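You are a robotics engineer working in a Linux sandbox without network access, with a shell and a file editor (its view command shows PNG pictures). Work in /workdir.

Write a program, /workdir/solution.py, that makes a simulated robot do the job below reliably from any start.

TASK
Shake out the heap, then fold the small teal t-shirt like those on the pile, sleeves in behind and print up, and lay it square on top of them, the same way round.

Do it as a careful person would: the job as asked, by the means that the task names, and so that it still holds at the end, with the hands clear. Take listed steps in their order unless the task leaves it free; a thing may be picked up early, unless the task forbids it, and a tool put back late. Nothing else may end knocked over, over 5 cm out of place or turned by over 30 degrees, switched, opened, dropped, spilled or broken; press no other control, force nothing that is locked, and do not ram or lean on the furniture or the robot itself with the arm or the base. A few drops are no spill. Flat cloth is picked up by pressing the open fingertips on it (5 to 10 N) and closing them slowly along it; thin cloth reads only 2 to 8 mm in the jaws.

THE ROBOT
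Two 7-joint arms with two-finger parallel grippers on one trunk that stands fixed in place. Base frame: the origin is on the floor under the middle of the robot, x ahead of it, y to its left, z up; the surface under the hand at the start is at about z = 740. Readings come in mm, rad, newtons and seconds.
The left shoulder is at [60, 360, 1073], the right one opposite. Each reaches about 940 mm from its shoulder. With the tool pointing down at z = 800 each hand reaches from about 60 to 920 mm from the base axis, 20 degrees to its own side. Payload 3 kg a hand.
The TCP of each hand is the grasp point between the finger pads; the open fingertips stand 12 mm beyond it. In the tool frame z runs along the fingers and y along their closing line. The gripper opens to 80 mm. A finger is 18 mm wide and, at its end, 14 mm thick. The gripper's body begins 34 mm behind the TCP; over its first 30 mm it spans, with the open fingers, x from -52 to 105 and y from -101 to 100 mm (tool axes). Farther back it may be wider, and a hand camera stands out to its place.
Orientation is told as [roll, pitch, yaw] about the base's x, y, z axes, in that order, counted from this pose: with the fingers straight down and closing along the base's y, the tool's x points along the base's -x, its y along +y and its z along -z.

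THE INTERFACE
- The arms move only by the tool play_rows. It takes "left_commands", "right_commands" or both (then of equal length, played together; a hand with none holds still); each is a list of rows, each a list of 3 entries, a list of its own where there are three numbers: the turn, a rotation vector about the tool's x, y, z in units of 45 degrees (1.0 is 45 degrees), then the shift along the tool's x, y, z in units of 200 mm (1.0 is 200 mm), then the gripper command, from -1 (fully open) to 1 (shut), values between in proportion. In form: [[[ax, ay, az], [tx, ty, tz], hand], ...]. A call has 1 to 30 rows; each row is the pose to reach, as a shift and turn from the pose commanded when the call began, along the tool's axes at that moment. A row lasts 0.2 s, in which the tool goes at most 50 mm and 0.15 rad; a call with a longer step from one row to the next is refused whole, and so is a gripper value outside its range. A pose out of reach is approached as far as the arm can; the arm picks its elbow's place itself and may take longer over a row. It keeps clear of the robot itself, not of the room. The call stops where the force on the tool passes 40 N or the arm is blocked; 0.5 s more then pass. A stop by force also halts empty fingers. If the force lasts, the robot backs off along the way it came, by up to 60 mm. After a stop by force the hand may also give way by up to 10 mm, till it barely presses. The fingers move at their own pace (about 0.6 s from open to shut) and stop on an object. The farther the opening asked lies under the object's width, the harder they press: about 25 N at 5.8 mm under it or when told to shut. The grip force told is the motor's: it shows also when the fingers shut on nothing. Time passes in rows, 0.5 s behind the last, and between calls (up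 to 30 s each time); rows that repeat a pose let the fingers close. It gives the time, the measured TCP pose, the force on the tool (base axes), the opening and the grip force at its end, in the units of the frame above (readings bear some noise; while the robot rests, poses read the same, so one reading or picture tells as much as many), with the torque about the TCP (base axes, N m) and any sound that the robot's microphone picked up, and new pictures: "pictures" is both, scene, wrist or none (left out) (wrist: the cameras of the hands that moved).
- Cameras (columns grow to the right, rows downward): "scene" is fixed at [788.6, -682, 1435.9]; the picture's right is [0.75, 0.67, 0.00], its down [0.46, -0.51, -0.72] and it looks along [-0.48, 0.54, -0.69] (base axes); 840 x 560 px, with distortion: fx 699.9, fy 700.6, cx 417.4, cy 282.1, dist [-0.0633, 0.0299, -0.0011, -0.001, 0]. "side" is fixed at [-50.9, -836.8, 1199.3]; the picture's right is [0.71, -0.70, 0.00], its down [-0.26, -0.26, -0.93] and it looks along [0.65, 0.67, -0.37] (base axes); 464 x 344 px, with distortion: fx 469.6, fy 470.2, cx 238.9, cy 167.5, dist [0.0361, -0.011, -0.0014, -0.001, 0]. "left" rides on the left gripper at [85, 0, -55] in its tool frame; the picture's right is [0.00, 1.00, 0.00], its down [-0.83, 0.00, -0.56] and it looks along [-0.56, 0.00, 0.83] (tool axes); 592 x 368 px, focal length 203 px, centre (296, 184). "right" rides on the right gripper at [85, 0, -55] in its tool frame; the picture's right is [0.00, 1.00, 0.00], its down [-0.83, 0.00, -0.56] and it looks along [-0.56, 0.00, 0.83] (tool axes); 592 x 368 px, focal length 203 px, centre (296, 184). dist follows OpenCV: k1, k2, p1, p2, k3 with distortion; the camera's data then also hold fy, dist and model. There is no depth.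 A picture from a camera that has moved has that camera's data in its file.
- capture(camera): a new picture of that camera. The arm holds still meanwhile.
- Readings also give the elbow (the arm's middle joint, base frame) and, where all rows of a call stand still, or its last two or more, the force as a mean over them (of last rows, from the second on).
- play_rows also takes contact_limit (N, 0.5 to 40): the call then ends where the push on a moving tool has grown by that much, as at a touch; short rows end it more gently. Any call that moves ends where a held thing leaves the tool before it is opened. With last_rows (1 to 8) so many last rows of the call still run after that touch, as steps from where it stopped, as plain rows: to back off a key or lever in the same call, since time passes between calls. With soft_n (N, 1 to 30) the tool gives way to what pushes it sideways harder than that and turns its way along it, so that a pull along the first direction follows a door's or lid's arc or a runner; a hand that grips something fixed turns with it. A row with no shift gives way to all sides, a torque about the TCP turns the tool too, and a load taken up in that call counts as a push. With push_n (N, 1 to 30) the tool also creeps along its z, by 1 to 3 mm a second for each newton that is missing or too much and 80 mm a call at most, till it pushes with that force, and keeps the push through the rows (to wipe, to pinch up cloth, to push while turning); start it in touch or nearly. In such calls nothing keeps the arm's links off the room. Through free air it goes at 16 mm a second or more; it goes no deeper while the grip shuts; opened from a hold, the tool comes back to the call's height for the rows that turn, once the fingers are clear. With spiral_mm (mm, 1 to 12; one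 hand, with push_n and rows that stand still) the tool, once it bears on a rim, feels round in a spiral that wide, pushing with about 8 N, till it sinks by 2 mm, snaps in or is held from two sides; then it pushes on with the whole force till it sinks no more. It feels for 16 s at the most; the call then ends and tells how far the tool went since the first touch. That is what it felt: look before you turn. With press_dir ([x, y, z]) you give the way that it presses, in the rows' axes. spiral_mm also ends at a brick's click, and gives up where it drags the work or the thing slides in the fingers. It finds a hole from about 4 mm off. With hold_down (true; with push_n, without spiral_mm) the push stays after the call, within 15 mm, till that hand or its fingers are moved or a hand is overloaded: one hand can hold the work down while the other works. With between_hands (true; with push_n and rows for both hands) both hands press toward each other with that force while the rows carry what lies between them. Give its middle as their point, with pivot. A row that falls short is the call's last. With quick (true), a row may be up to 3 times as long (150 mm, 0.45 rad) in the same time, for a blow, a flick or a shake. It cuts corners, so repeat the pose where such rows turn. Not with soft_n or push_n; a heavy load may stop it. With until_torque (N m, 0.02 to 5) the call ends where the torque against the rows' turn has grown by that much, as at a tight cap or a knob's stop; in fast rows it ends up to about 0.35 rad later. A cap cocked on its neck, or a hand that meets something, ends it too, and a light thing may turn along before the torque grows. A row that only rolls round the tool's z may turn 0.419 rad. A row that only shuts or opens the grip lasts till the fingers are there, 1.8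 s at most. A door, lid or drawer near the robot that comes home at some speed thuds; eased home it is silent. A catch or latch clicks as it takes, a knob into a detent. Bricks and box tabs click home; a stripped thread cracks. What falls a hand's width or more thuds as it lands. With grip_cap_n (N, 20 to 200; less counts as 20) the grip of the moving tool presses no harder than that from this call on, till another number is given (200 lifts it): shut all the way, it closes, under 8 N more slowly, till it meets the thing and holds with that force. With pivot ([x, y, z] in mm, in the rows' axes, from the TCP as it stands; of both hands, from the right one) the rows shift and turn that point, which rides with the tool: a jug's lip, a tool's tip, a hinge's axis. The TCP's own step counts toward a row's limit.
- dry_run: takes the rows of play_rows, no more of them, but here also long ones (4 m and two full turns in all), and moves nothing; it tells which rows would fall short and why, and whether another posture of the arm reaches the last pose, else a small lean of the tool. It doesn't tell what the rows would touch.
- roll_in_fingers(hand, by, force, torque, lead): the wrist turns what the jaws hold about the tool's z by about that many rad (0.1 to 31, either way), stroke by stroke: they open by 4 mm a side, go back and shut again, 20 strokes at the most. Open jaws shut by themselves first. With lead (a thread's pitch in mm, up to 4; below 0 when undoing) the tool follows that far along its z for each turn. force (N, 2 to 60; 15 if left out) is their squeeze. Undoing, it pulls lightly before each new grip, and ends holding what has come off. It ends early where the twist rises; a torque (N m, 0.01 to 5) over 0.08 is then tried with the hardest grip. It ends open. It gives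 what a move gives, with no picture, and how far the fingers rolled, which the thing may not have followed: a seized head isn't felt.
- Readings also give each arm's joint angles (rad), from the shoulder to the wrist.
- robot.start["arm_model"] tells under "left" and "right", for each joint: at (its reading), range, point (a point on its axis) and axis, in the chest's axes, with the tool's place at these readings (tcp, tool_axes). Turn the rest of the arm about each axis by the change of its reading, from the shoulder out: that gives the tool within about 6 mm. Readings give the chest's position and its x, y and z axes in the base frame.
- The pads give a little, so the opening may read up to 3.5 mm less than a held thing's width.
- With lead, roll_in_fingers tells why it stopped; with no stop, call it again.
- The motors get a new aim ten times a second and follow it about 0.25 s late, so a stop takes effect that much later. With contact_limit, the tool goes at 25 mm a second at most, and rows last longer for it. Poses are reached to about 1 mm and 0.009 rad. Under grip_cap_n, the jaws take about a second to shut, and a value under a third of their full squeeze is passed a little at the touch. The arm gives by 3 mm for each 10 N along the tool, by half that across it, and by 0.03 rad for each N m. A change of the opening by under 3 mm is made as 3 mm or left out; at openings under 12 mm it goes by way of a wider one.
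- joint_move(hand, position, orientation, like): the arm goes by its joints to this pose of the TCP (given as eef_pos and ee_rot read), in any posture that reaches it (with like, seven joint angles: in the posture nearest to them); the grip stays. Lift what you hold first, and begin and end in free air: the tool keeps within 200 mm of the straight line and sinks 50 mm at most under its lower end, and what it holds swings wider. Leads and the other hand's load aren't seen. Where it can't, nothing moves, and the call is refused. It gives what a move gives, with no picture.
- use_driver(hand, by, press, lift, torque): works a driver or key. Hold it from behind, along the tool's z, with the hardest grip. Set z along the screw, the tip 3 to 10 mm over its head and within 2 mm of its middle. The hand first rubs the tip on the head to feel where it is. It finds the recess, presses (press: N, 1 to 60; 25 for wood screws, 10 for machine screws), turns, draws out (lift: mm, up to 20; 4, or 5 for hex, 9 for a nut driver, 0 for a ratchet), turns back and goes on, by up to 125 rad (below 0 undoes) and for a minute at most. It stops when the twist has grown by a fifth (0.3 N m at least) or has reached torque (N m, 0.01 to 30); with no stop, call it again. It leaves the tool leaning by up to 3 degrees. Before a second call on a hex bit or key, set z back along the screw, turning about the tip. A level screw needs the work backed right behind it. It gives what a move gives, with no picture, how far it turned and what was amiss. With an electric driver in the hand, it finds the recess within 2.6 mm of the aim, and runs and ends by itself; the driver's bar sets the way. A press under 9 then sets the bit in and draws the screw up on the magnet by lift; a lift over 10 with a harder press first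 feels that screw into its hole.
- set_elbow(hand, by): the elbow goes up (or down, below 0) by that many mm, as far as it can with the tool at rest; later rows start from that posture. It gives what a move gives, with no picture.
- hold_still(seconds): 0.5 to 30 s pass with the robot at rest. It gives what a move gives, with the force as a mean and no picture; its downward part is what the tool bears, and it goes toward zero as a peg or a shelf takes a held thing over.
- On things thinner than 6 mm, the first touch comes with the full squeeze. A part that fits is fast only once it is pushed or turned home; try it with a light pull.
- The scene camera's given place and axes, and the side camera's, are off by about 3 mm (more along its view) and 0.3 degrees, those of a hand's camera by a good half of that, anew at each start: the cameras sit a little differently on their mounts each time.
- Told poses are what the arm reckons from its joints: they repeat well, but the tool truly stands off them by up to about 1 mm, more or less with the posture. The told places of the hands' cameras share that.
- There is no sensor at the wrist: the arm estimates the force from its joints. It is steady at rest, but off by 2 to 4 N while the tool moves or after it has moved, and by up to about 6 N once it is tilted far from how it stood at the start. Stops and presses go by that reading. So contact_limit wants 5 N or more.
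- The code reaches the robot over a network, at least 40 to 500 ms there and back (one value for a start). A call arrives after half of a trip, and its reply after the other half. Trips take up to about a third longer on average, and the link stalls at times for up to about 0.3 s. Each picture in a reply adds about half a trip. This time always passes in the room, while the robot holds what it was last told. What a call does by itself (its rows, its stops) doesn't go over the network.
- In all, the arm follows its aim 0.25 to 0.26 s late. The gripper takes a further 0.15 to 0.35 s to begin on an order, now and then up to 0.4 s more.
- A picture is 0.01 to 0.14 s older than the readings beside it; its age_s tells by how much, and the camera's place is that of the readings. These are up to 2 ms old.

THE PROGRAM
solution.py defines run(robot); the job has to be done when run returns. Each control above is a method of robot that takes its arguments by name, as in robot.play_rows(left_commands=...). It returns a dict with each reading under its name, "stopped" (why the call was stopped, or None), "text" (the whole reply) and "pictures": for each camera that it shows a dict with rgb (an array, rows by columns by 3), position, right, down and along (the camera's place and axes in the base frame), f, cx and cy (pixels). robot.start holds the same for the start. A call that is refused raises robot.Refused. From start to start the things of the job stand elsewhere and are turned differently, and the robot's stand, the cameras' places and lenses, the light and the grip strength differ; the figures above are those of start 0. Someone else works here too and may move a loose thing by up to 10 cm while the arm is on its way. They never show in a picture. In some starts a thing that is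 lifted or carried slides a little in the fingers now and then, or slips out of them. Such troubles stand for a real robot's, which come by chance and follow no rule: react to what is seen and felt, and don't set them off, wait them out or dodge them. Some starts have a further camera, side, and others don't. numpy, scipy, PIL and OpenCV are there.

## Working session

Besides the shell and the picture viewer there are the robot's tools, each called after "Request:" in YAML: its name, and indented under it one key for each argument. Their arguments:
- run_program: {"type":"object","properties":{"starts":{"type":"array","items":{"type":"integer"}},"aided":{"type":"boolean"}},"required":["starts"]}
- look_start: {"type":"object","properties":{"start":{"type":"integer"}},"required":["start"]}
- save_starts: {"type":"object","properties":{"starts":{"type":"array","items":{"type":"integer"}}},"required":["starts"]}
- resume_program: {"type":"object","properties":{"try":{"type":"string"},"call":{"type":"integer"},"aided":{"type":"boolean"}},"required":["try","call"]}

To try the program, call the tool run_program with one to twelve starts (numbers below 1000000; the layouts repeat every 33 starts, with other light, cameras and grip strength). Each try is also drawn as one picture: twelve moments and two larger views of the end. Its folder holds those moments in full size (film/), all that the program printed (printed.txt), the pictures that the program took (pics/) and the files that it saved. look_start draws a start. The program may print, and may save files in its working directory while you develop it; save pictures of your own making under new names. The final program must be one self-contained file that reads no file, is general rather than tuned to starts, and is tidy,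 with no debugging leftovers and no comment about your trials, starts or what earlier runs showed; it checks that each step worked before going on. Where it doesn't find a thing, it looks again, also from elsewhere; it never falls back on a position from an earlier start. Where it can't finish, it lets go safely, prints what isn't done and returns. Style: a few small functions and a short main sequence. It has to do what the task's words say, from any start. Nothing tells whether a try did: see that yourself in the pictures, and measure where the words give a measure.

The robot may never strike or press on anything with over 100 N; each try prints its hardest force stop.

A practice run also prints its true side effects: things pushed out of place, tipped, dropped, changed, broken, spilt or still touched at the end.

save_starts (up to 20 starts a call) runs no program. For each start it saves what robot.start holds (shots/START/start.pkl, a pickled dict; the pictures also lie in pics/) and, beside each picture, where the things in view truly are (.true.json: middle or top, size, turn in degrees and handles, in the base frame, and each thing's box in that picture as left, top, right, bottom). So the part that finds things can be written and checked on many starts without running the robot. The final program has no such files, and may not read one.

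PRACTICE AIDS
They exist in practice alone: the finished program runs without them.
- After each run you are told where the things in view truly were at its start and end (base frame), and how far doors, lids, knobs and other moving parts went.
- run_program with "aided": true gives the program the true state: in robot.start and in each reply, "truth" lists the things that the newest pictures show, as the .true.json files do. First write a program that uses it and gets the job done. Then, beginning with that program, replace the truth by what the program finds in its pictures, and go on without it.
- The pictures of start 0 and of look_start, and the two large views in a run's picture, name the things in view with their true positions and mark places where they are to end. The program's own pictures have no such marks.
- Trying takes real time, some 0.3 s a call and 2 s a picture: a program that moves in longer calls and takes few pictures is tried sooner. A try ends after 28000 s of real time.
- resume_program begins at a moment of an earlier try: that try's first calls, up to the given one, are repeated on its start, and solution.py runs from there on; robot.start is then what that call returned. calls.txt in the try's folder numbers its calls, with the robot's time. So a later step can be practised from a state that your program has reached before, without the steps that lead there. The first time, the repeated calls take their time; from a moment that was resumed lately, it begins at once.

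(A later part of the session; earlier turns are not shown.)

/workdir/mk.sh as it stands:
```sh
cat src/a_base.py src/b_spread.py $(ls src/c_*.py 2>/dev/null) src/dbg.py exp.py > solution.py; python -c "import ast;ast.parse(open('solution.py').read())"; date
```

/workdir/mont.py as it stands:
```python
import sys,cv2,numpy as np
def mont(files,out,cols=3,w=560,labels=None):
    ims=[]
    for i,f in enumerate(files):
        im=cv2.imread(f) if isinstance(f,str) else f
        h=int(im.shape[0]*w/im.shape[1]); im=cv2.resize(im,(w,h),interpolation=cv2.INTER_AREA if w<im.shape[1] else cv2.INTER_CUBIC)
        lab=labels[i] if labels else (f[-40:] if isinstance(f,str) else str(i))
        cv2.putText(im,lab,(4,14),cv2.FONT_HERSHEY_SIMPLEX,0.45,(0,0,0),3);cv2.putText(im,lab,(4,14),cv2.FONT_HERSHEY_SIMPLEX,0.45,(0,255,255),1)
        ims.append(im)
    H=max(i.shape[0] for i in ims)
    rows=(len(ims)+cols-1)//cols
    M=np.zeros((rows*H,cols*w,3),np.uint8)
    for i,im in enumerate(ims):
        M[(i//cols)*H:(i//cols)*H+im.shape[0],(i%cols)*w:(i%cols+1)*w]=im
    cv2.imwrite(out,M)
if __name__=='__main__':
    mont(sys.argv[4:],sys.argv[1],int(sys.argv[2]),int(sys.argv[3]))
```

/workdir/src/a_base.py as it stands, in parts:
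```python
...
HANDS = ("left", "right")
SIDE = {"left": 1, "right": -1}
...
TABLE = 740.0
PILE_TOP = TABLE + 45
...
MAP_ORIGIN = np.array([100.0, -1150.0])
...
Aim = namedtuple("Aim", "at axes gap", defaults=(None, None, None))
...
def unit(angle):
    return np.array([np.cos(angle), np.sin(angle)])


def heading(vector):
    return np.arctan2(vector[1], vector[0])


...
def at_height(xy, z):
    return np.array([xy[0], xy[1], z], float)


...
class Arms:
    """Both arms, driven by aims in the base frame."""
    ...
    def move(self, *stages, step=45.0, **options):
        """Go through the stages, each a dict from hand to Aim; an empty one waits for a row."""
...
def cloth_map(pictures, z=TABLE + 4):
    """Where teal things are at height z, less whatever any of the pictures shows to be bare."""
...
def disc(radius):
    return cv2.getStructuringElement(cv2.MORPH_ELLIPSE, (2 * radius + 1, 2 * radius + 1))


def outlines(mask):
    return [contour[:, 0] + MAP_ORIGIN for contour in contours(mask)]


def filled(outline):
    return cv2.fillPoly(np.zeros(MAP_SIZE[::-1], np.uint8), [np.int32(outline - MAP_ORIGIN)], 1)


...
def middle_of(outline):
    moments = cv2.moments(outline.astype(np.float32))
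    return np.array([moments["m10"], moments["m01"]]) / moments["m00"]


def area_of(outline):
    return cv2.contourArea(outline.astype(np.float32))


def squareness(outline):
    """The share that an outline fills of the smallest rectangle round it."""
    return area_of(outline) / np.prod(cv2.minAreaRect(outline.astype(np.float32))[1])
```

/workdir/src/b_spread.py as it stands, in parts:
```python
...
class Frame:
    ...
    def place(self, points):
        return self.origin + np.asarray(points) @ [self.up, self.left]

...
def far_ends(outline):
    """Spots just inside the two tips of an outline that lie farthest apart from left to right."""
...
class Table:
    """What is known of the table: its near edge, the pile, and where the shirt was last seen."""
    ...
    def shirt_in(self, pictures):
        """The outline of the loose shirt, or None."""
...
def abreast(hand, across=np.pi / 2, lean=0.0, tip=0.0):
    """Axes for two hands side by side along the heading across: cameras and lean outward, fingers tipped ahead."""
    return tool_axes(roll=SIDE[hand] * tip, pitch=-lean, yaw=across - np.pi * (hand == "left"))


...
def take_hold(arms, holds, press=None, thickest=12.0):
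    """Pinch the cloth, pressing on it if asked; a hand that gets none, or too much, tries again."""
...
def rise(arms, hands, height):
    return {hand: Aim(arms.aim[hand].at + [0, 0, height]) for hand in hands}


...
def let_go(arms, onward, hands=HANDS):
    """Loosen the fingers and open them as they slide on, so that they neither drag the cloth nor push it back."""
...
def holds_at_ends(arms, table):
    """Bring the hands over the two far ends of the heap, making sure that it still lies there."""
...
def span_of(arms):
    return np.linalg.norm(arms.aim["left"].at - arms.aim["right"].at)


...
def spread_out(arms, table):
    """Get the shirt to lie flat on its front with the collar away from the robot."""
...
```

```bash
cd /workdir && cat src/b_spread.py
```

```text
def print_in(view, z):
    """The middle of the yellow moon of the print, if it shows inside the outline; else None."""
    inside = cv2.erode(cv2.morphologyEx(filled(view.outline), cv2.MORPH_CLOSE, disc(14)), disc(4))
    found = contours((from_above(view.picture, colour_lead(view.picture, 0, 2), z) > 0.1) & (inside > 0), 500)
    moons = [contour for contour in found if cv2.contourArea(contour) < 2500 and min(cv2.minAreaRect(contour)[1]) > 25]
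    return middle_of(max(moons, key=cv2.contourArea)[:, 0] + MAP_ORIGIN) if moons else None


# ---------------------------------------------------------------- the shirt's shape

class Frame:
    """A place on the table with an up direction (towards the collar) and a left one."""

    def __init__(self, origin, angle):
        self.origin, self.angle = np.asarray(origin, float), angle
        self.up, self.left = unit(angle), unit(angle + np.pi / 2)

    def place(self, points):
        return self.origin + np.asarray(points) @ [self.up, self.left]

    def local(self, points):
        return (np.asarray(points) - self.origin) @ np.transpose([self.up, self.left])


def edge_of(half):
    """Points about 5 mm apart all round a shape of which the left half is given."""
    corners = np.vstack([half, half[-2::-1] * [1, -1], half[:1]])
    return np.vstack([np.linspace(a, b, int(np.linalg.norm(b - a) / 5), endpoint=False)
                      for a, b in zip(corners, corners[1:])])


def settle(model, outline, frame):
    """Shift and turn the frame till the model's points lie on the outline; gives it and their distances."""
    tree = cKDTree(outline)
    for scale in np.geomspace(20, 4, 24):
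        distance, index = tree.query(frame.place(model))
        weight = 1 / (1 + (distance / scale) ** 2) ** 2
        own, seen = (np.average(points, 0, weight) for points in (model, outline[index]))
        spread = ((model - own) * weight[:, None]).T @ (outline[index] - seen)
        angle = np.arctan2(spread[0, 1] - spread[1, 0], spread[0, 0] + spread[1, 1])
        frame = Frame(seen - Frame([0, 0], angle).place(own), angle)
    return frame, tree.query(frame.place(model))[0]


def fit_shirt(outline):
    """The frame at the middle of the hem that fits best, and the shares of the body's and the top's edge that do."""
    edge, fits = edge_of(HALF_SHIRT), []
    for angle in (-0.4, 0, 0.4):
        frame = Frame(middle_of(outline), angle)
        hem = np.percentile(frame.local(outline)[:, 0], 8)
        fits.append(settle(edge, outline, Frame(frame.place([hem, 0]), angle)))
    frame, distance = max(fits, key=lambda fit: np.sum(fit[1] < 7))
    body, top = edge[:, 0] < 200, edge[:, 0] > 310
    return frame, np.mean(distance[body] < 12), np.mean(distance[top] < 18)


def fit_strip(outline, frame):
    """The frame at the near end of a strip, midway between its long edges; its half width and its length."""
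    own = frame.local(outline)
    ups = np.linspace(own[:, 0].min() + 25, own[:, 0].max() - 45, 12)
    sides = np.array([np.percentile(own[np.abs(own[:, 0] - up) < 5, 1], [0, 100]) for up in ups])
    slope, offset = np.polyfit(ups, sides.mean(1), 1)
    frame = Frame(frame.place([0, offset]), frame.angle + np.arctan(slope))
    own = frame.local(cv2.convexHull(outline.astype(np.float32))[:, 0])
    near = np.mean([own[np.argmin(own @ [1, slant]), 0] for slant in (-0.25, 0.25)])
    return Frame(frame.place([near, 0]), frame.angle), np.median(np.ptp(sides, axis=1)) / 2, own[:, 0].max() - near


def corner_of(outline, frame, near, way, radius=80):
    """The point of the outline that sticks out farthest that way, of those near a point of the frame."""
    own = frame.local(outline)
    own = own[np.linalg.norm(own - near, axis=1) < radius]
    if not len(own):
        raise Setback("a corner of the shirt is not where it should be")
    return own[np.argmax(own @ way)]


def reach_out(outline, frame, side, up):
    """How far out the outline reaches on that side, at that distance up from the hem."""
    own = frame.local(outline)
    return (side * own[np.abs(own[:, 0] - up) < 9, 1]).max(initial=0)


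def far_ends(outline):
    """Spots just inside the two tips of an outline that lie farthest apart from left to right."""
    hull = cv2.convexHull(outline.astype(np.float32))[:, 0]
    between = hull[:, None] - hull[None]
    score = np.linalg.norm(between, axis=2) + 0.15 * between[..., 1]
    inside = np.argwhere(filled(outline))[:, ::-1] + MAP_ORIGIN
    tips = hull[list(np.unravel_index(np.argmax(score), score.shape))]
    return {hand: inside[np.linalg.norm(inside - tip, axis=1) < 34].mean(0) for hand, tip in zip(HANDS, tips)}


# ---------------------------------------------------------------- finding things

class Table:
    """What is known of the table: its near edge, the pile, and where the shirt was last seen."""

    def __init__(self, arms):
        self.arms = arms
        arms.park("right")
        self.front = table_front(arms.look_down("left", [370, 130]))
        self.hem = self.front + np.interp(self.front, [230, 280, 350, 520], [50, 35, 35, 15])
        arms.park("left")
        spot, pictures = np.array([self.front + 200, -380.0]), []
        for shift in ([0, 0], [0, 130], [-110, 0], [110, 0], [0, 260]):
            pictures.append(arms.look_down("right", spot + shift))
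            cores = outlines(cv2.morphologyEx(cloth_map(pictures[-2:], TABLE + 30), cv2.MORPH_OPEN, disc(35)))
            if len(pictures) > 1 and len(cores) == 2:
                heap, self.pile = sorted(cores, key=lambda core: area_of(core) * squareness(core))
                self.shirt_at = middle_of(heap)
                arms.lane = min(max(0.0, self.pile[:, 1].max() + 325), self.pile[:, 1].max() + 540)
                return
            if cores:
                spot = np.mean([middle_of(core) for core in cores], 0)
        raise Setback("the heap and the pile were not found")

    def shirt_in(self, pictures):
        """The outline of the loose shirt, or None."""
        pile = cv2.dilate(filled(cv2.boxPoints(cv2.minAreaRect(self.pile.astype(np.float32)))), disc(25))
        found = outlines(cv2.morphologyEx(cloth_map(pictures) & (1 - pile), cv2.MORPH_OPEN, disc(2)))
        found = [outline for outline in found if area_of(outline) > 12000]
        if not found:
            return None
        outline = min(found, key=lambda outline: np.linalg.norm(middle_of(outline) - self.shirt_at))
        self.shirt_at = middle_of(outline)
        return outline

    def look_at_shirt(self, hand="left"):
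        for hand in (hand, OTHER[hand], hand):
            self.arms.park(OTHER[hand])
            spot = self.shirt_at.copy()
            picture = self.arms.look_down(hand, spot)
            outline = self.shirt_in([picture])
            if outline is not None and np.linalg.norm(self.shirt_at - spot) < 110:
                return View(outline, picture)
        raise Setback("the shirt was not found")

    def look_at_pile(self, z):
        """The pile from straight above, its outline taken at the height z."""
        self.arms.park("left")
        spot = middle_of(self.pile)
        for _ in range(3):
            picture = self.arms.look_down("right", spot, 1020)
            found = [outline for outline in outlines(cloth_map([picture], z)) if area_of(outline) > 20000]
            if not found:
                spot = spot + [-60, 60]
                continue
            outline = min(found, key=lambda outline: np.linalg.norm(middle_of(outline) - spot))
            if np.linalg.norm(middle_of(outline) - spot) < 45:
                return View(outline, picture)
            spot = middle_of(outline)
        raise Setback("the pile was not found")


# ---------------------------------------------------------------- taking hold and letting go

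def abreast(hand, across=np.pi / 2, lean=0.0, tip=0.0):
    """Axes for two hands side by side along the heading across: cameras and lean outward, fingers tipped ahead."""
    return tool_axes(roll=SIDE[hand] * tip, pitch=-lean, yaw=across - np.pi * (hand == "left"))


def come_down(arms, holds):
    """Lower open fingers; the height in each hand's Aim is that of its lowest fingertip."""
    lowest = {}
    for hand, (at, axes, gap) in holds.items():
        axes = within_reach(hand, at + [0, 0, 12], axes)
        lowest[hand] = Aim(at + [0, 0, tip_drop(axes, gap)], axes, gap)
    arms.move(*({hand: aim._replace(at=aim.at + [0, 0, height]) for hand, aim in lowest.items()}
                for height in (45, 18, 7, 3, 0, 0)))


def take_hold(arms, holds, press=None, thickest=12.0):
    """Pinch the cloth, pressing on it if asked; a hand that gets none, or too much, tries again."""
    for _ in range(3):
        come_down(arms, holds)
        close = {hand: Aim(gap=0.0) for hand in holds}
        if press:
            arms.move({hand: Aim() for hand in holds}, {}, {}, close, {}, push_n=press)
        else:
            arms.move(close, {})
        print("grip", *[arms.grip(hand) for hand in holds], end="; ")
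        too_deep = [hand for hand in holds if arms.reply["stopped"] or arms.grip(hand) > thickest]
        holds = {hand: aim._replace(at=aim.at + [0, 0, 1.5], gap=aim.gap - 4) if hand in too_deep else
                 aim._replace(at=aim.at - [0, 0, 2], gap=aim.gap + 6)
                 for hand, aim in holds.items() if hand in too_deep or not holding(arms, hand)}
        if not holds:
            return
        arms.move({hand: Aim(gap=aim.gap) for hand, aim in holds.items()}, {}, rise(arms, holds, 45))
    raise Setback("the fingers do not get a good hold of the cloth")


def holding(arms, hand):
    return arms.aim[hand].gap == 0 and arms.grip(hand) > 0.7


def check_hold(arms, hands):
    for hand in hands:
        if not holding(arms, hand):
            raise Setback(f"the cloth slipped out of the {hand} hand")


def rise(arms, hands, height):
    return {hand: Aim(arms.aim[hand].at + [0, 0, height]) for hand in hands}


def swing_over(arms, goals, arch):
    """Carry what the hands hold to their goals in an arch whose height is that share of its length."""
    starts = dict(arms.aim)
    ways = {hand: goal.at - starts[hand].at for hand, goal in goals.items()}
    count = int(max(map(np.linalg.norm, ways.values())) / 40) + 4
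    stages = [{hand: Aim(starts[hand].at + ways[hand] * (1 - np.cos(angle)) / 2
                         + [0, 0, arch * np.linalg.norm(ways[hand]) * np.sin(angle)],
                         partway(starts[hand].axes, goal.axes, angle / np.pi))
               for hand, goal in goals.items()} for angle in np.linspace(0, np.pi, count + 1)[1:]]
    arms.move(*stages, {})
    if not all(holding(arms, hand) for hand in goals):
        # What is still held goes to the nearer end of the arch.
        done = np.argmin([np.linalg.norm(stage["left"].at - arms.aim["left"].at) for stage in stages])
        print("SLIP", done, count)
        arms.move(*(stages[done:] if done >= count / 2 else stages[done::-1]))


def let_go(arms, onward, hands=HANDS):
    """Loosen the fingers and open them as they slide on, so that they neither drag the cloth nor push it back."""
    starts = {hand: arms.aim[hand].at for hand in hands}
    arms.move({hand: Aim(gap=13.0) for hand in hands},
              *({hand: Aim(at + at_height(onward * distance, up), gap=24.0) for hand, at in starts.items()}
                for distance, up in ((6, 0), (11, 3), (13, 8))))
    for hand in sorted(hands, key=lambda hand: -starts[hand][0]):
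        arms.back_off(hand, TABLE + 115)


def put_down(arms, table):
    """After a setback: lower what the hands still hold onto the free part of the table and get them clear."""
    held = [hand for hand in HANDS if holding(arms, hand)]
    for hand in sorted(set(HANDS) - set(held), key=lambda hand: -arms.aim[hand].at[0]):
        arms.move({hand: Aim(gap=max(arms.aim[hand].gap, 24.0))})
        arms.park(hand)
    if held:
        middle = np.mean([arms.aim[hand].at for hand in held], 0)
        if middle[2] > TABLE + 60:
            table.shirt_at = np.array([table.front + 200, arms.lane])
            arms.move(*({hand: Aim(arms.aim[hand].at - middle + at_height(table.shirt_at + [ahead, 0], z)) for hand in held}
                        for ahead, z in ((-60, middle[2]), (110, TABLE + 30))))
        let_go(arms, unit(0), held)


# ---------------------------------------------------------------- shaking out

def holds_at_ends(arms, table):
    """Bring the hands over the two far ends of the heap, making sure that it still lies there."""
    for _ in range(4):
        for hand in ("right", "left"):
            spot = table.shirt_at + [-20, SIDE[hand] * 190]
            arms.travel(hand, at_height(spot, 930), abreast(hand, lean=0.15))
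        pictures = [arms.picture(hand) for hand in HANDS]
        outline = table.shirt_in(pictures)
        if outline is None:
            table.look_at_shirt("right")
            continue
        ends = far_ends(outline)
        # The near end is taken by its outer half, so that the far finger stays clear of the folds beside it.
        near = min(ends, key=lambda hand: ends[hand][0])
        holds = {hand: Aim(at_height(end - [10 * (hand == near), 0], TABLE + 6),
                           abreast(hand, lean=0.1 + SIDE[hand] * 0.18), 25.0) for hand, end in ends.items()}
        arms.move({hand: Aim(at_height(aim.at, 850), aim.axes) for hand, aim in holds.items()}, {})
        again = table.shirt_in(pictures + [arms.picture(hand) for hand in HANDS])
        show(pictures[0], "heap", [outline], [aim.at for aim in holds.values()], r=150)
        if again is not None and area_of(again) > 0.88 * area_of(outline):
            return holds
        arms.move(rise(arms, HANDS, 90))
    raise Setback("the heap does not lie still")


def pair(x, y, z, span, tip=0.0):
    """A stage with the hands side by side, span apart."""
    return {hand: Aim(np.array([x, y + SIDE[hand] * span / 2, z]), abreast(hand, tip=tip)) for hand in HANDS}


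def farthest_x(y, span):
    """How far ahead both hands reach when they stand side by side."""
    return SHOULDER["left"][0] + np.sqrt(850 ** 2 - (SHOULDER["left"][1] - span / 2 + abs(y)) ** 2)


def span_of(arms):
    return np.linalg.norm(arms.aim["left"].at - arms.aim["right"].at)


def shake(arms):
    check_hold(arms, HANDS)
    arms.move(*(rise(arms, HANDS, height) for height in (0, 80, -20, 80, -20, 0)), step=140, quick=True)
    check_hold(arms, HANDS)


def shake_out(arms, table):
    """Lift the shirt by two ends, pull it taut, shake it and lay it out away from the robot."""
    take_hold(arms, holds_at_ends(arms, table), press=6, thickest=5.0)
    end = min(table.front + 410, 865)
    x, y = end - 350, arms.lane
    # It is first drawn clear of the pile, which a sleeve may lie against.
    arms.move(*({hand: Aim(arms.aim[hand].at + [0, 85 + SIDE[hand] * wider, up]) for hand in HANDS}
                for wider, up in ((5, 10), (20, 160))), pair(x, y, 1110, max(span_of(arms), 270)), {})
    check_hold(arms, HANDS)
    arms.move(pair(x, y, 1110, 430), contact_limit=7)
    span = span_of(arms) - 20 * bool(arms.reply["stopped"])
    print("span", round(span), [arms.grip(h) for h in HANDS])
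    arms.move(pair(x, y, 1110, span))
    shake(arms)
    # The hem meets the table at a slant, so that it trails and does not curl under.
    arms.move(pair(x, y, TABLE + 335, span), {}, pair(x + 115, y, TABLE + 268, span), pair(end, y, TABLE + 26, span), {}, step=35)
    let_go(arms, unit(0))
    table.shirt_at = np.array([end - 110, y])


def draw_out_by_hem(arms, table, view, frame):
    """Raise the shirt by the corners of its hem, so that its shoulders fall open, and draw it towards the robot."""
    holds = {}
    for hand in HANDS:
        mirror = np.array([1, SIDE[hand]])
        corner = corner_of(view.outline, frame, HEM_CORNER * mirror, [-1, 1] * mirror) + [6, -10] * mirror
        holds[hand] = Aim(at_height(frame.place(corner), TABLE + 0.5), abreast(hand, frame.angle + np.pi / 2, 0.1), 34.0)
    arms.approach(holds)
    take_hold(arms, holds)
    x, y, span = frame.origin[0], arms.lane, span_of(arms) + 10
    length = frame.local(view.outline)[:, 0].max()
    print("hem", round(x - table.hem), round(length), round(span))
    if x - table.hem > 45 and length < 320:
        # With room for a pull, the shoulders and sleeves can stay on the table and unroll there.
        short = max(x + length + 5 - farthest_x(y, span), 0)
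        arms.move(pair(x + 65, y, TABLE + 75, span),
                  pair(x + length + 5 - short, y, TABLE + np.sqrt((length + 6) ** 2 - short ** 2), span), {}, {}, {}, step=35)
        check_hold(arms, HANDS)
        arms.move(pair(x + 65, y, TABLE + 95, span), pair(x - 15, y, TABLE + 30, span, 0.15), step=35)
    else:
        far = min(table.hem + 385, farthest_x(y, span))
        arms.move(pair(x + 100, y, TABLE + 150, span), pair(table.hem + 220, y, TABLE + 425, span), {})
        shake(arms)
        arms.move(pair(far, y, TABLE + 410, span), {}, {}, pair(far, y, TABLE + 388, span), step=40)
    arms.move(pair(table.hem + 10, y, TABLE + 20, span, 0.25), {}, step=35)
    check_hold(arms, HANDS)
    let_go(arms, -unit(0))
    table.shirt_at = np.array([table.hem + 190, y])


def spread_out(arms, table):
    """Get the shirt to lie flat on its front with the collar away from the robot."""
    shake_out(arms, table)
    for tries_left in (2, 1, 0):
        view = table.look_at_shirt()
        frame, body, top = fit_shirt(view.outline)
        show(view.picture, "lay", [view.outline, frame.place(edge_of(HALF_SHIRT))]); print("lay", round(body, 2), round(top, 2), frame.origin.round())
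        if body > 0.65 and top > 0.8:
            return view, frame
        if body < 0.6 or not tries_left:
            break
        draw_out_by_hem(arms, table, view, frame)
    raise Setback("the shirt does not lie flat")
```

```bash
cd /workdir && cat src/c_fold.py src/c_lay.py; cat exp_full.py; cat src/dbg.py; cat common.py
```

```text
# ---------------------------------------------------------------- folding

def fold_side(arms, table, view, frame, own_hand):
    """Lay the sleeve and the hem's corner of one side over onto the back, together."""
    side, other = SIDE[own_hand], OTHER[own_hand]
    mirror = np.array([1, side])
    sleeve = np.array([283, side * (reach_out(view.outline, frame, side, 283) - 14)])
    corner = corner_of(view.outline, frame, HEM_CORNER * mirror, [-0.4, 0.9] * mirror) + [14, -8] * mirror
    far = other if reach_to(other, frame.place(sleeve)) < 790 else own_hand
    # The pinch draws a shirt that still lies open a little towards that side.
    holds, goals, slide = {}, {}, 14 * (own_hand == "left")
    for hand, start, height in ((far, sleeve, 32), (OTHER[far], corner, 24)):
        end = frame.place([start[0], side * (np.interp(abs(start[1]), [120, 135, 168, 216], [58, 46, 34, -18]) + slide)])
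        short = max(0.0, reach_to(hand, end) - 855)
        end += short * unit(heading(SHOULDER[hand] - end))
        # A hand at long reach leans, and needs its camera on the rising side; one under the other arm ducks.
        flip = Rotation.from_rotvec([0, 0, np.pi * (reach_to(hand, end) > 810)]).as_matrix()
        duck = float(hand == other != far)
        before, after = (tool_axes(side * roll, -0.35 * duck, frame.angle) @ flip for roll in (-0.06, 0.3 + 0.15 * duck))
        holds[hand] = Aim(at_height(frame.place(start), TABLE + 0.5), before, 34.0)
        goals[hand] = Aim(at_height(end, TABLE + height + 5 * duck + min(short, 12)), after)
    print("far", far, end=" ")
    arms.approach(holds)
    take_hold(arms, holds)
    swing_over(arms, goals, 0.38)
    let_go(arms, -side * frame.left)


def press_side_folds(arms, strip, half_width):
    """Set the long creases by pressing the open fingertips on them."""
    spots = [{hand: Aim(at_height(strip.place([up, SIDE[hand] * max(half_width - 11, 74)]), TABLE + height),
                        abreast(hand, strip.angle + np.pi / 2, lean=0.25), 34.0) for hand in HANDS}
             for up, height in ((325, 20), (235, 20), (145, 18), (55, 18))]
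    spots = [spot for spot in spots if all(reach_to(hand, aim.at) < 820 for hand, aim in spot.items())]
    arms.approach(spots[0], 840)
    arms.move(*({hand: aim._replace(at=aim.at + [0, 0, height]) for hand, aim in spot.items()}
                for spot in spots for height in (40, 16, 6, 2, 0, 40)))


def fold_in_half(arms, table, view, frame):
    """Lay the hem over onto the collar."""
    strip, half_width, length = fit_strip(view.outline, frame)
    print("strip", round(half_width), round(length))
    press_side_folds(arms, strip, half_width)
    across, holds = strip.angle + np.pi / 2, {}
    for hand in HANDS:
        corner = corner_of(view.outline, strip, [0, SIDE[hand] * half_width], [-1, SIDE[hand]], 50)
        holds[hand] = Aim(at_height(strip.place(corner + [8, -SIDE[hand] * 12]), TABLE + 1.5), abreast(hand, across, 0.25, 0.06), 36.0)
    take_hold(arms, holds)
    back = np.clip(strip.place([length, 0])[0] - 790, 0, 140)
    if back > 10:
        arms.move(*({hand: Aim(arms.aim[hand].at + at_height(-strip.up * distance, 14)) for hand in HANDS}
                    for distance in (0, back)), {}, step=25)
        strip = Frame(strip.place([-back, 0]), strip.angle)
    span = span_of(arms) + 6
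    swing_over(arms, {hand: Aim(at_height(strip.place([length - 2, SIDE[hand] * span / 2]), TABLE + 36),
                                abreast(hand, across, 0.25, -0.4)) for hand in HANDS}, 0.32)
    let_go(arms, strip.up)
    table.shirt_at = strip.place([285, 0])


def as_flat(view, frame=None):
    """The frame of the shirt if it lies flat on its front, else None."""
    frame, body, top = fit_shirt(view.outline)
    return frame if body > 0.65 and top > 0.8 and print_in(view, TABLE + 4) is None else None


def with_sides_in(view, frame, hands):
    """The frame of the shirt if the sides of these hands are folded in and the rest lies flat, else None."""
    edge = edge_of(HALF_SHIRT)
    for hand in hands:
        edge = edge[SIDE[hand] * edge[:, 1] < FOLD_LINE - 12]
    frame, distance = settle(edge, view.outline, frame)
    widths = np.array([[reach_out(view.outline, frame, SIDE[hand], up) for up in range(20, 340, 75)] for hand in hands])
    show(view.picture, "side", [view.outline, frame.place(edge_of(HALF_SHIRT))]); print("   widths", *np.int32(widths), np.mean(distance < 15).round(2))
    return frame if np.abs(widths - FOLD_LINE).max() < 30 and np.mean(distance < 15) > 0.6 else None


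def as_packet(view, frame):
    """The frame at the middle of the crease if the shirt is folded to the pile's size, else None."""
    packet, half_width, length = fit_strip(view.outline, frame)
    show(view.picture, "packet", [view.outline], [packet.origin], r=150); print("packet", round(half_width), round(length), round(squareness(view.outline), 2))
    return packet if abs(half_width - FOLD_LINE) < 16 and abs(length - 202) < 28 else None


def fold(arms, table, view, frame):
    """Make the three folds, each again if it left the shirt as it was; gives the frame at the last crease."""
    steps = partial(fold_side, own_hand="left"), partial(fold_side, own_hand="right"), fold_in_half
    shapes = as_flat, partial(with_sides_in, hands=["left"]), partial(with_sides_in, hands=HANDS), as_packet
    for step, before, after in zip(steps, shapes, shapes[1:]):
        for tries_left in (2, 1, 0):
            try:
                step(arms, table, view, frame)
            except Setback as setback:
                print("setback:", setback)
                put_down(arms, table)
            view = table.look_at_shirt()
            folded = after(view, frame)
            frame = folded or before(view, frame)
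            if folded:
                break
            if not (frame and tries_left):
                raise Setback("the shirt is not folded neatly")
    return frame


# ---------------------------------------------------------------- onto the pile

def find_pile(table):
    """The frame at the centre of the pile; its print lies towards the end away from the collar."""
    view = table.look_at_pile(PILE_TOP - 8)
    middle, moon = middle_of(view.outline), print_in(view, PILE_TOP)
    if moon is None:
        raise Setback("the print on the pile does not show")
    table.pile = view.outline
    pile = settle(edge_of(HALF_FOLDED), view.outline, Frame(middle, heading(middle - moon) + 0.15))[0]
    show(view.picture, "pile", [view.outline, pile.place(edge_of(HALF_FOLDED))], [moon], r=150, z=PILE_TOP - 8)
    print("pile", pile.origin.round(), round(np.degrees(pile.angle) - 90), pile.local(moon).round())
    return pile


def lift_by_crease(arms, packet):
    """Pinch a ridge in the middle of the crease, which keeps the hanging shirt stiff, and lift it."""
    spot, axes = packet.place([22, 0]), tool_axes(yaw=packet.angle + np.pi / 2)
    arms.travel("right", at_height(spot, 880), axes)
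    take_hold(arms, {"right": Aim(at_height(spot, TABLE + 7), axes, 66.0)}, press=10)
    arms.move(*({"right": Aim(at_height(packet.place([along, 0]), TABLE + up))}
                for along, up in ((30, 60), (50, 105), (82, 140), (115, 262))), {})
    check_hold(arms, ["right"])


def lay_on_pile(arms, pile):
    """Turn the hanging shirt round and draw it down over the pile, from the collar's end to the near one."""
    end = np.interp(arms.grip("right"), [5, 6.5, 9.8, 10.6], [-60, -46, -46, -32])
    start = pile.place([end + 167, 0])
    yaw = max(pile.angle - np.pi / 2, heading(start - SHOULDER["right"]) - 2.04)
    now = arms.aim["right"]
    halfway = Aim(at_height((now.at[:2] + start) / 2, PILE_TOP + 220), tool_axes(yaw=(tool_angles(now.axes)[2] + yaw) / 2))
    arms.move({"right": halfway}, {"right": Aim(at_height(start, PILE_TOP + 205), tool_axes(yaw=yaw))}, {}, {})
    check_hold(arms, ["right"])
    arms.move(*({"right": Aim(at_height(start - pile.up * 167 * np.sin(angle), PILE_TOP + 27 + 130 * np.cos(angle)),
                              tool_axes(roll=0.5 * np.sin(angle), yaw=yaw))}
                for angle in np.linspace(0, np.pi / 2, 7)), {}, step=25)
    now = arms.aim["right"]
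    arms.move({"right": Aim(now.at + [0, 0, 3], gap=30.0)}, {}, {}, {}, {}, {},
              *({"right": Aim(now.at - now.axes[:, 2] * distance)} for distance in (25, 90)), step=25)


def pat_flat(arms, pile):
    """Pat the shirt down all over with the open fingertips."""
    axes = tool_axes(yaw=pile.angle)
    arms.travel("right", at_height(pile.place([-72, 40]), PILE_TOP + 110), axes)
    for spot in pile.place([[-72, 40], [-72, -40], [-25, -40], [-25, 40], [22, 40], [22, -40], [64, -38], [64, 38]]):
        arms.move(rise(arms, ["right"], max(PILE_TOP + 70 - arms.aim["right"].at[2], 0)),
                  {"right": Aim(at_height(spot, PILE_TOP + 70), axes, 40.0)}, {"right": Aim(at_height(spot, PILE_TOP + 41))})
        arms.move({"right": Aim(at_height(spot, PILE_TOP + 5))}, contact_limit=10)


def check_pile(table, pile):
    view = table.look_at_pile(PILE_TOP + 10)
    own, moon = pile.local(view.outline), print_in(view, PILE_TOP + 20)
    show(view.picture, "end", [view.outline, pile.place(edge_of(HALF_FOLDED))], r=150, z=PILE_TOP + 10)
    print("end", own.min(0).round(), own.max(0).round(), pile.local(moon).round())

@guarded
def run(robot):
    arms = Arms(robot)
    table = Table(arms); print('front',table.front,'lane',arms.lane)
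    view, frame = spread_out(arms, table)
    packet = fold(arms, table, view, frame)
    pile = find_pile(table)
    lift_by_crease(arms, packet)
    lay_on_pile(arms, pile)
    pat_flat(arms, pile)
    check_pile(table, pile)


# ---- dev only
import pickle, traceback
class Spy:
    def __init__(s,r): s.r=r; s.start=r.start; s.Refused=r.Refused; s.n=0; s.t=0
    def __getattr__(s,k):
        f=getattr(s.r,k)
        def g(**a):
            o=f(**a); s.n+=1; s.t=o.get('t',s.t)
            if o.get('stopped') and 'as was asked' not in o['stopped']: print('  [%d] STOP'%s.n,o['stopped'][:110])
            for kk,v in o.items():
                if 'reach' in kk or 'short' in kk: print('  [%d]'%s.n,kk,str(v)[:200])
            if k=='capture' and o.get('truth'):
                t=o['truth']; t=t.get('things') if isinstance(t,dict) else t
                for x in t:
                    if x['name'].startswith('small') and (x['lies_open'],x['top_z'])!=s.__dict__.get('lo'): s.lo=(x['lies_open'],x['top_z']); print('[%d] z%d'%(s.n,x['top_z']),end=' ')
            return o
        return g
_k=[0]
def show(picture,tag,lines=(),pts=(),c=None,r=280,z=744):
    im=from_above(picture,np.clip(picture['rgb'][...,::-1]*1.25,0,255).astype(np.uint8),z)
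    cols=[(0,0,255),(0,255,255),(255,0,255)]
    for i,l in enumerate(lines): cv2.polylines(im,[np.int32(np.round(l-MAP_ORIGIN))],True,cols[i%3],1)
    for p in pts: cv2.circle(im,tuple(int(v) for v in np.round(p[:2]-MAP_ORIGIN)),3,(0,128,255),-1)
    if c is None: c=middle_of(lines[0])
    x,y=(np.array(c)-MAP_ORIGIN).astype(int)
    im=cv2.copyMakeBorder(im,r,r,r,r,0)[y:y+2*r,x:x+2*r]
    _k[0]+=1; cv2.imwrite('d%02d_%s.jpg'%(_k[0],tag),np.ascontiguousarray(im.transpose(1,0,2)[::-1,::-1]))

import os
START=int(os.getcwd().split('start')[-1]) if 'start' in os.getcwd() else 0
def guarded(f):
    def run(robot):
        robot=Spy(robot)
        try: f(robot)
        except Exception as e:
            tb=traceback.extract_tb(e.__traceback__); print('FAIL',repr(e)[:200],[t.name for t in tb][2:],'call',robot.n)
    return run

def edge_of(half):
    corners = np.vstack([half, half[-2::-1] * [1, -1], half[:1]])
    return np.vstack([np.linspace(a, b, max(1,int(np.linalg.norm(b - a) / 5)), endpoint=False)
                      for a, b in zip(corners, corners[1:])])
HALF_STRIP=np.array([[0,88],[362,88],[382,49],[360,0]],float)
HALF_PACKET=np.array([[-94,78],[-84,86],[68,86],[95,48],[85,0]],float)
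class T0(Table):
    def __init__(s,arms,front,lane,pile,at):
        s.arms=arms; s.front=front; arms.lane=lane; s.hem=front+np.interp(front,[230,280,350,520],[50,35,35,15]); s.shirt_at=np.array(at,float)
        s.pile=Frame(pile[:2],np.radians(pile[2]+90)).place(edge_of(HALF_PACKET))
def save(p,tag,gain=1.4):
    _k[0]+=1; cv2.imwrite('d%02d_%s.jpg'%(_k[0],tag),np.clip(p['rgb'][...,::-1]*gain,0,255).astype(np.uint8))
def snap(arms,cam,tag,box=None):
    p=dict(arms.robot.capture(camera=cam)['pictures'][cam])
    if box: p['rgb']=p['rgb'][box[1]:box[3],box[0]:box[2]]
    if cam=='left' and box: p['rgb']=p['rgb'][::-1,::-1]
    save(p,tag)
def variant(n):
    f='/tmp/variant'; k=int(open(f).read()) if os.path.exists(f) else 0
    open(f,'w').write(str(k+1)); return k%n
```

```bash
cd /workdir && ls runs | tail -30 && sed -n '/^@guarded/,$p' runs/077_*/solution.py && cat runs/077_*/printed.txt | tail -20; ls runs/077_*; cat runs/076_start146/printed.txt | head -30
```

```text
072_start136
072_start137
072_start138
072_start139
073_start133
074_start117
075_start117
075_start129
075_start131
075_start132
075_start133
075_start138
075_start139
075_start140
075_start141
075_start142
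075_start143
075_start144
076_start145
076_start146
076_start147
076_start148
076_start149
076_start150
076_start151
076_start152
076_start153
076_start154
077_start146
078_start152
@guarded
def run(robot):
    arms = Arms(robot)
    table = T0(arms,279,31,(543,-388,-86),(566,-187))
    L=arms.aim["left"]; R=arms.aim["right"]; print(L.at,R.at)
    take_hold(arms,{"left":Aim(at_height(L.at,TABLE+6),L.axes,25.0)},press=6,thickest=5)
    spot=np.array([590,-335.])
    ax=abreast("right",lean=0.15)
    arms.move({"right":Aim(at_height(spot,850),ax,40.0)},{"right":Aim(at_height(spot,PILE_TOP+22))})
    arms.move({"right":Aim()},{},{},{},{},{},{},{},push_n=15,hold_down=True); print(arms.reply['right_eef_pos'],arms.reply['right_contact_force'])
    snap(arms,"scene","a",(0,150,840,560))
    p=arms.aim["left"].at
    arms.move({"left":Aim(p+[0,30,25])},{"left":Aim(p+[0,200,30])},{})
    print(arms.reply['left_contact_force'])
    for k in range(6):
        arms.move({"left":Aim(arms.aim["left"].at+[0,25,0])},{},{},contact_limit=20)
        print(np.round(arms.reply['left_eef_pos']),arms.reply['left_contact_force'],arms.grip("left"),arms.reply['right_contact_force'])
        if k in (1,3,5): snap(arms,"right","b")
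    arms.move(rise(arms,["right"],120)); snap(arms,"right","c"); snap(arms,"scene","a",(0,150,840,560))
[ 503.1 -121.1  851.2] [ 630.1 -250.2  849.2]
grip 2.5; [589.8, -331.9, 791.0] [-3.9, -0.9, 14.9]
[-0.7, -1.6, 0.0]
[503. 101. 782.] [-0.1, -2.5, -1.3] 2.5 [-1.4, -1.3, 15.0]
[504. 126. 782.] [-0.2, -3.3, -2.1] 2.5 [-1.9, -1.5, 15.0]
[504. 151. 782.] [-0.2, -3.1, -1.2] 2.5 [-1.4, -1.4, 15.0]
[504. 176. 782.] [1.2, -3.1, -1.8] 2.5 [-1.0, -1.3, 14.9]
[504. 201. 782.] [-0.8, -2.5, -3.8] 2.5 [-0.8, -1.3, 14.9]
[504. 226. 781.] [0.6, -3.1, -4.4] 2.5 [-0.8, -1.4, 14.8]
calls.txt
d01_a.jpg
d02_b.jpg
d03_b.jpg
d04_b.jpg
d05_c.jpg
d06_a.jpg
film
film.png
pics
printed.txt
solution.py
front 279.0 lane 31.0
grip 2.5 3.7; span 427 [2.5, 3.7]
lay 0.42 0.02 [ 504. -103.]
FAIL Setback('the shirt does not lie flat') ['spread_out'] call 29
```

```bash
cd /workdir && ls runs/076_start146 runs/076_start146/pics; head -16 runs/076_start146/calls.txt | cut -c1-150; python mont.py tmp/a.png 3 420 runs/076_start146/d01_heap.jpg runs/075_start139/d01_heap.jpg runs/077_start146/d01_a.jpg runs/077_start146/d02_b.jpg runs/077_start146/d04_b.jpg runs/077_start146/d06_a.jpg
```

```text
runs/076_start146:
calls.txt
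d01_heap.jpg
d02_lay.jpg
film
film.png
pics
printed.txt
solution.py

runs/076_start146/pics:
000_left.json
000_left.png
000_right.json
000_right.png
000_scene.json
000_scene.png
000_side.json
000_side.png
003_left.json
003_left.png
007_right.json
007_right.png
009_right.json
009_right.png
013_left.json
013_left.png
014_right.json
014_right.png
017_left.json
017_left.png
018_right.json
018_right.png
037_left.json
037_left.png
1 1.3 s joint_move
2 3.0 s joint_move
3 3.1 s capture
4 5.8 s joint_move
5 7.9 s joint_move
6 8.1 s capture
7 10.7 s joint_move
8 10.8 s capture
9 15.7 s joint_move
10 18.8 s joint_move
11 19.0 s capture
12 19.2 s capture
13 21.7 s play_rows
14 21.9 s capture
15 22.1 s capture
16 24.3 s play_rows
```

View /workdir/tmp/a.png

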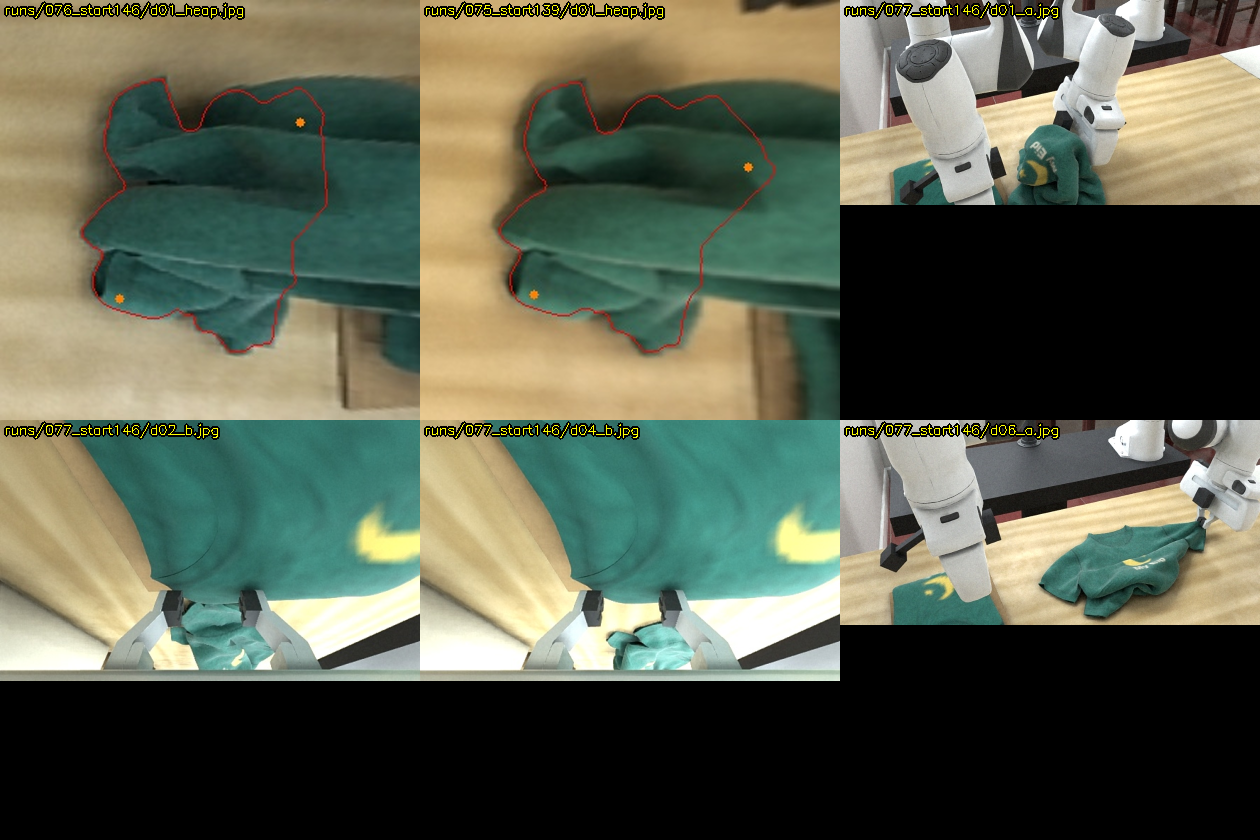

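```bash
cd /workdir && cat runs/076_start146/pics/013_left.json | head -30 | tr -d '\n ' | cut -c1-500; echo; cat > tmp/gap.py <<'EOF'
import sys,glob,json,os,re
import numpy as np, cv2
src=open('/workdir/src/a_base.py').read()+open('/workdir/src/b_spread.py').read()
exec(src)
def load(f):
    j=json.load(open(f[:-4]+'.json')); j=j.get('camera',j)
    d={k:np.array(j[k]) if isinstance(j[k],list) else j[k] for k in ('position','right','down','along','f','cx','cy')}
    d['rgb']=cv2.imread(f)[...,::-1].copy(); return d
if __name__=='__main__':
  seen=set()
  for r in sorted(glob.glob('/workdir/runs/07[0-6]_start*'),reverse=True):
    s=int(r.split('start')[-1])
    if s%33 in seen: continue
    fs=[f for f in sorted(glob.glob(r+'/pics/*.png')) if not os.path.basename(f).startswith('000')]
    rs=[f for f in fs if 'right' in f]; ls=[f for f in fs if 'left' in f]
    if len(ls)<3: continue
    k=[f for f in rs if f<ls[1]]
    pics=[load(f) for f in k]
    cores = outlines(cv2.morphologyEx(cloth_map(pics[-2:], TABLE + 30), cv2.MORPH_OPEN, disc(35)))
    if len(cores)!=2: print(s,'cores',len(cores)); continue
    seen.add(s%33)
    heap,pile=sorted(cores,key=lambda c: area_of(c)*squareness(c))
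    t=Table.__new__(Table); t.pile=pile; t.shirt_at=middle_of(heap)
    two=[load(ls[1]),load([f for f in rs if f>ls[1]][0])]
    four=two+[load(ls[2]),load([f for f in rs if f>ls[2]][0])]
    box=cv2.boxPoints(cv2.minAreaRect(pile.astype(np.float32)))
    out=[]
    for p in (two,four):
        o=t.shirt_in(p); e=far_ends(o)
        out+= [round(min(-cv2.pointPolygonTest(box,tuple(map(float,q)),True) for q in o)), round(-cv2.pointPolygonTest(box,tuple(map(float,e['right'])),True))]
    print(s%33,s,out,(e['left']-e['right']).round(), np.round(cv2.minAreaRect(pile.astype(np.float32))[1]))
EOF
python tmp/gap.py | sort -n
```

```text
{"position":[551.3,88.1,971.5],"right":[1.0,0.001,0.0034],"down":[-0.0016,-0.7344,0.6787],"along":[0.0032,-0.6787,-0.7344],"f":202.6,"cx":296.0,"cy":184.0,"age_s":0.028}

0 132 [63, 82, 63, 82] [-84. 157.] [190. 192.]
1 133 [84, 102, 84, 102] [-61. 167.] [189. 176.]
2 134 [108, 127, 108, 127] [-93. 155.] [174. 187.]
3 135 [93, 109, 93, 109] [-53. 173.] [189. 177.]
4 136 [48, 67, 48, 67] [-77. 160.] [180. 191.]
5 137 [80, 99, 80, 99] [-76. 163.] [185. 189.]
6 138 [81, 98, 81, 98] [-102.  147.] [188. 173.]
7 139 [24, 43, 24, 43] [-82. 152.] [189. 175.]
8 140 [105, 122, 105, 122] [-92. 153.] [189. 188.]
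9 141 [77, 96, 77, 96] [-105.  143.] [189. 190.]
10 142 [111, 130, 111, 130] [-70. 165.] [185. 175.]
11 143 [55, 74, 55, 74] [-110.  143.] [171. 185.]
12 144 [89, 108, 89, 108] [-102.  149.] [173. 186.]
13 145 [26, 44, 26, 44] [-45. 166.] [174. 187.]
14 146 [25, 41, 25, 40] [-115.  130.] [190. 179.]
15 147 [65, 84, 65, 83] [-133.  125.] [192. 190.]
16 148 [70, 88, 70, 88] [-127.  127.] [192. 181.]
17 149 [77, 97, 77, 97] [-109.  139.] [186. 176.]
18 150 [67, 85, 67, 85] [-90. 153.] [175. 189.]
19 151 [109, 136, 109, 136] [-116.  133.] [174. 186.]
20 152 [90, 109, 90, 109] [-130.  125.] [174. 187.]
21 153 [73, 92, 73, 92] [-125.  125.] [172. 184.]
22 154 [97, 115, 97, 115] [-132.  123.] [173. 188.]
23 122 [62, 81, 62, 81] [-93. 154.] [179. 192.]
24 123 [67, 87, 67, 87] [-101.  146.] [188. 175.]
25 124 [101, 121, 101, 121] [-108.  140.] [190. 179.]
26 125 [45, 62, 45, 61] [-83. 162.] [197. 187.]
27 126 [37, 56, 37, 56] [-51. 171.] [191. 176.]
28 127 [113, 131, 113, 131] [-79. 158.] [185. 174.]
29 128 [25, 42, 25, 42] [-104.  144.] [188. 175.]
30 129 [101, 120, 101, 120] [-104.  146.] [186. 184.]
31 130 [93, 112, 93, 112] [-66. 160.] [175. 185.]
32 131 [89, 108, 89, 108] [-74. 157.] [173. 187.]
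```

```bash
cd /workdir && mkdir -p old/src4 && cp src/*.py old/src4/ && python - <<'EOF'
import re
p='src/b_spread.py'; s=open(p).read()
s=s.replace('''    def shirt_in(self, pictures):
        """The outline of the loose shirt, or None."""
        pile = cv2.dilate(filled(cv2.boxPoints(cv2.minAreaRect(self.pile.astype(np.float32)))), disc(25))
''','''    def near_pile(self, distance):
        """A map of where the pile is no farther off than that."""
        return cv2.dilate(filled(cv2.boxPoints(cv2.minAreaRect(self.pile.astype(np.float32)))), disc(distance))

    def shirt_in(self, pictures):
        """The outline of the loose shirt, or None."""
        pile = self.near_pile(25)
''')
s=s.replace('''def pair(x, y, z, span, tip=0.0):''','''def pull_clear(arms, table, holds):
    """Draw a heap that touches the pile away from it, while the right hand holds the pile's top shirt in place."""
    take_hold(arms, {"left": holds["left"]}, press=6, thickest=5.0)
    edge = table.pile[np.argmin(np.linalg.norm(table.pile - holds["right"].at[:2], axis=1))]
    spot = edge + 35 * unit(heading(middle_of(table.pile) - edge))
    arms.move({"right": Aim(at_height(spot, 850), abreast("right", lean=0.15), 40.0)},
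              {"right": Aim(at_height(spot, PILE_TOP + 22))})
    arms.move(*[{"right": Aim()}] * 8, push_n=15, hold_down=True)
    start = arms.aim["left"].at
    arms.move(*({"left": Aim(start + shift)} for shift in ([0, 30, 25], [0, 330, 20])), {})
    arms.move(rise(arms, ["right"], 120))
    let_go(arms, unit(np.pi / 2), ["left"])
    table.shirt_at = start[:2] + [50, 150]


def pair(x, y, z, span, tip=0.0):''')
s=s.replace('''    take_hold(arms, holds_at_ends(arms, table), press=6, thickest=5.0)
    end = min(table.front + 410, 865)
    x, y = end - 350, arms.lane
    # It is first drawn clear of the pile, which a sleeve may lie against.
    arms.move(*({hand: Aim(arms.aim[hand].at + [0, 85 + SIDE[hand] * wider, up]) for hand in HANDS}
                for wider, up in ((5, 10), (20, 160))), pair(x, y, 1110, max(span_of(arms), 270)), {})
''','''    holds = holds_at_ends(arms, table)
    column, row = np.int32(holds["right"].at[:2] - MAP_ORIGIN)
    if table.near_pile(50)[row, column]:
        pull_clear(arms, table, holds)
        holds = holds_at_ends(arms, table)
    take_hold(arms, holds, press=6, thickest=5.0)
    end = min(table.front + 410, 865)
    x, y, wider = end - 350, arms.lane, np.clip(370 - span_of(arms), -20, 40)
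    print("span0", round(span_of(arms)), end=" ")
    arms.move(*({hand: Aim(arms.aim[hand].at + [0, 85 + SIDE[hand] * wider * share, up]) for hand in HANDS}
                for share, up in ((1 / 8, 10), (1 / 2, 160))), pair(x, y, 1110, np.clip(span_of(arms), 270, 380)), {})
''')
s=s.replace('''TABLE + np.sqrt((length + 6) ** 2 - short ** 2), span)''','''TABLE + np.sqrt(297 ** 2 - short ** 2), span)''')
open(p,'w').write(s)
p='src/c_lay.py'; s=open(p).read()
s=s.replace("[-60, -46, -46, -32])\n    start = pile.place([end + 167, 0])","[-57, -43, -43, -29])\n    start = pile.place([end + 167, 5])")
open(p,'w').write(s)
EOF
cat > exp.py <<'EOF'

@guarded
def run(robot):
    arms = Arms(robot)
    table = Table(arms); print('front',table.front,'lane',arms.lane)
    view, frame = spread_out(arms, table)
EOF
sh mk.sh
```

```text
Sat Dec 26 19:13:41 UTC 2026
```

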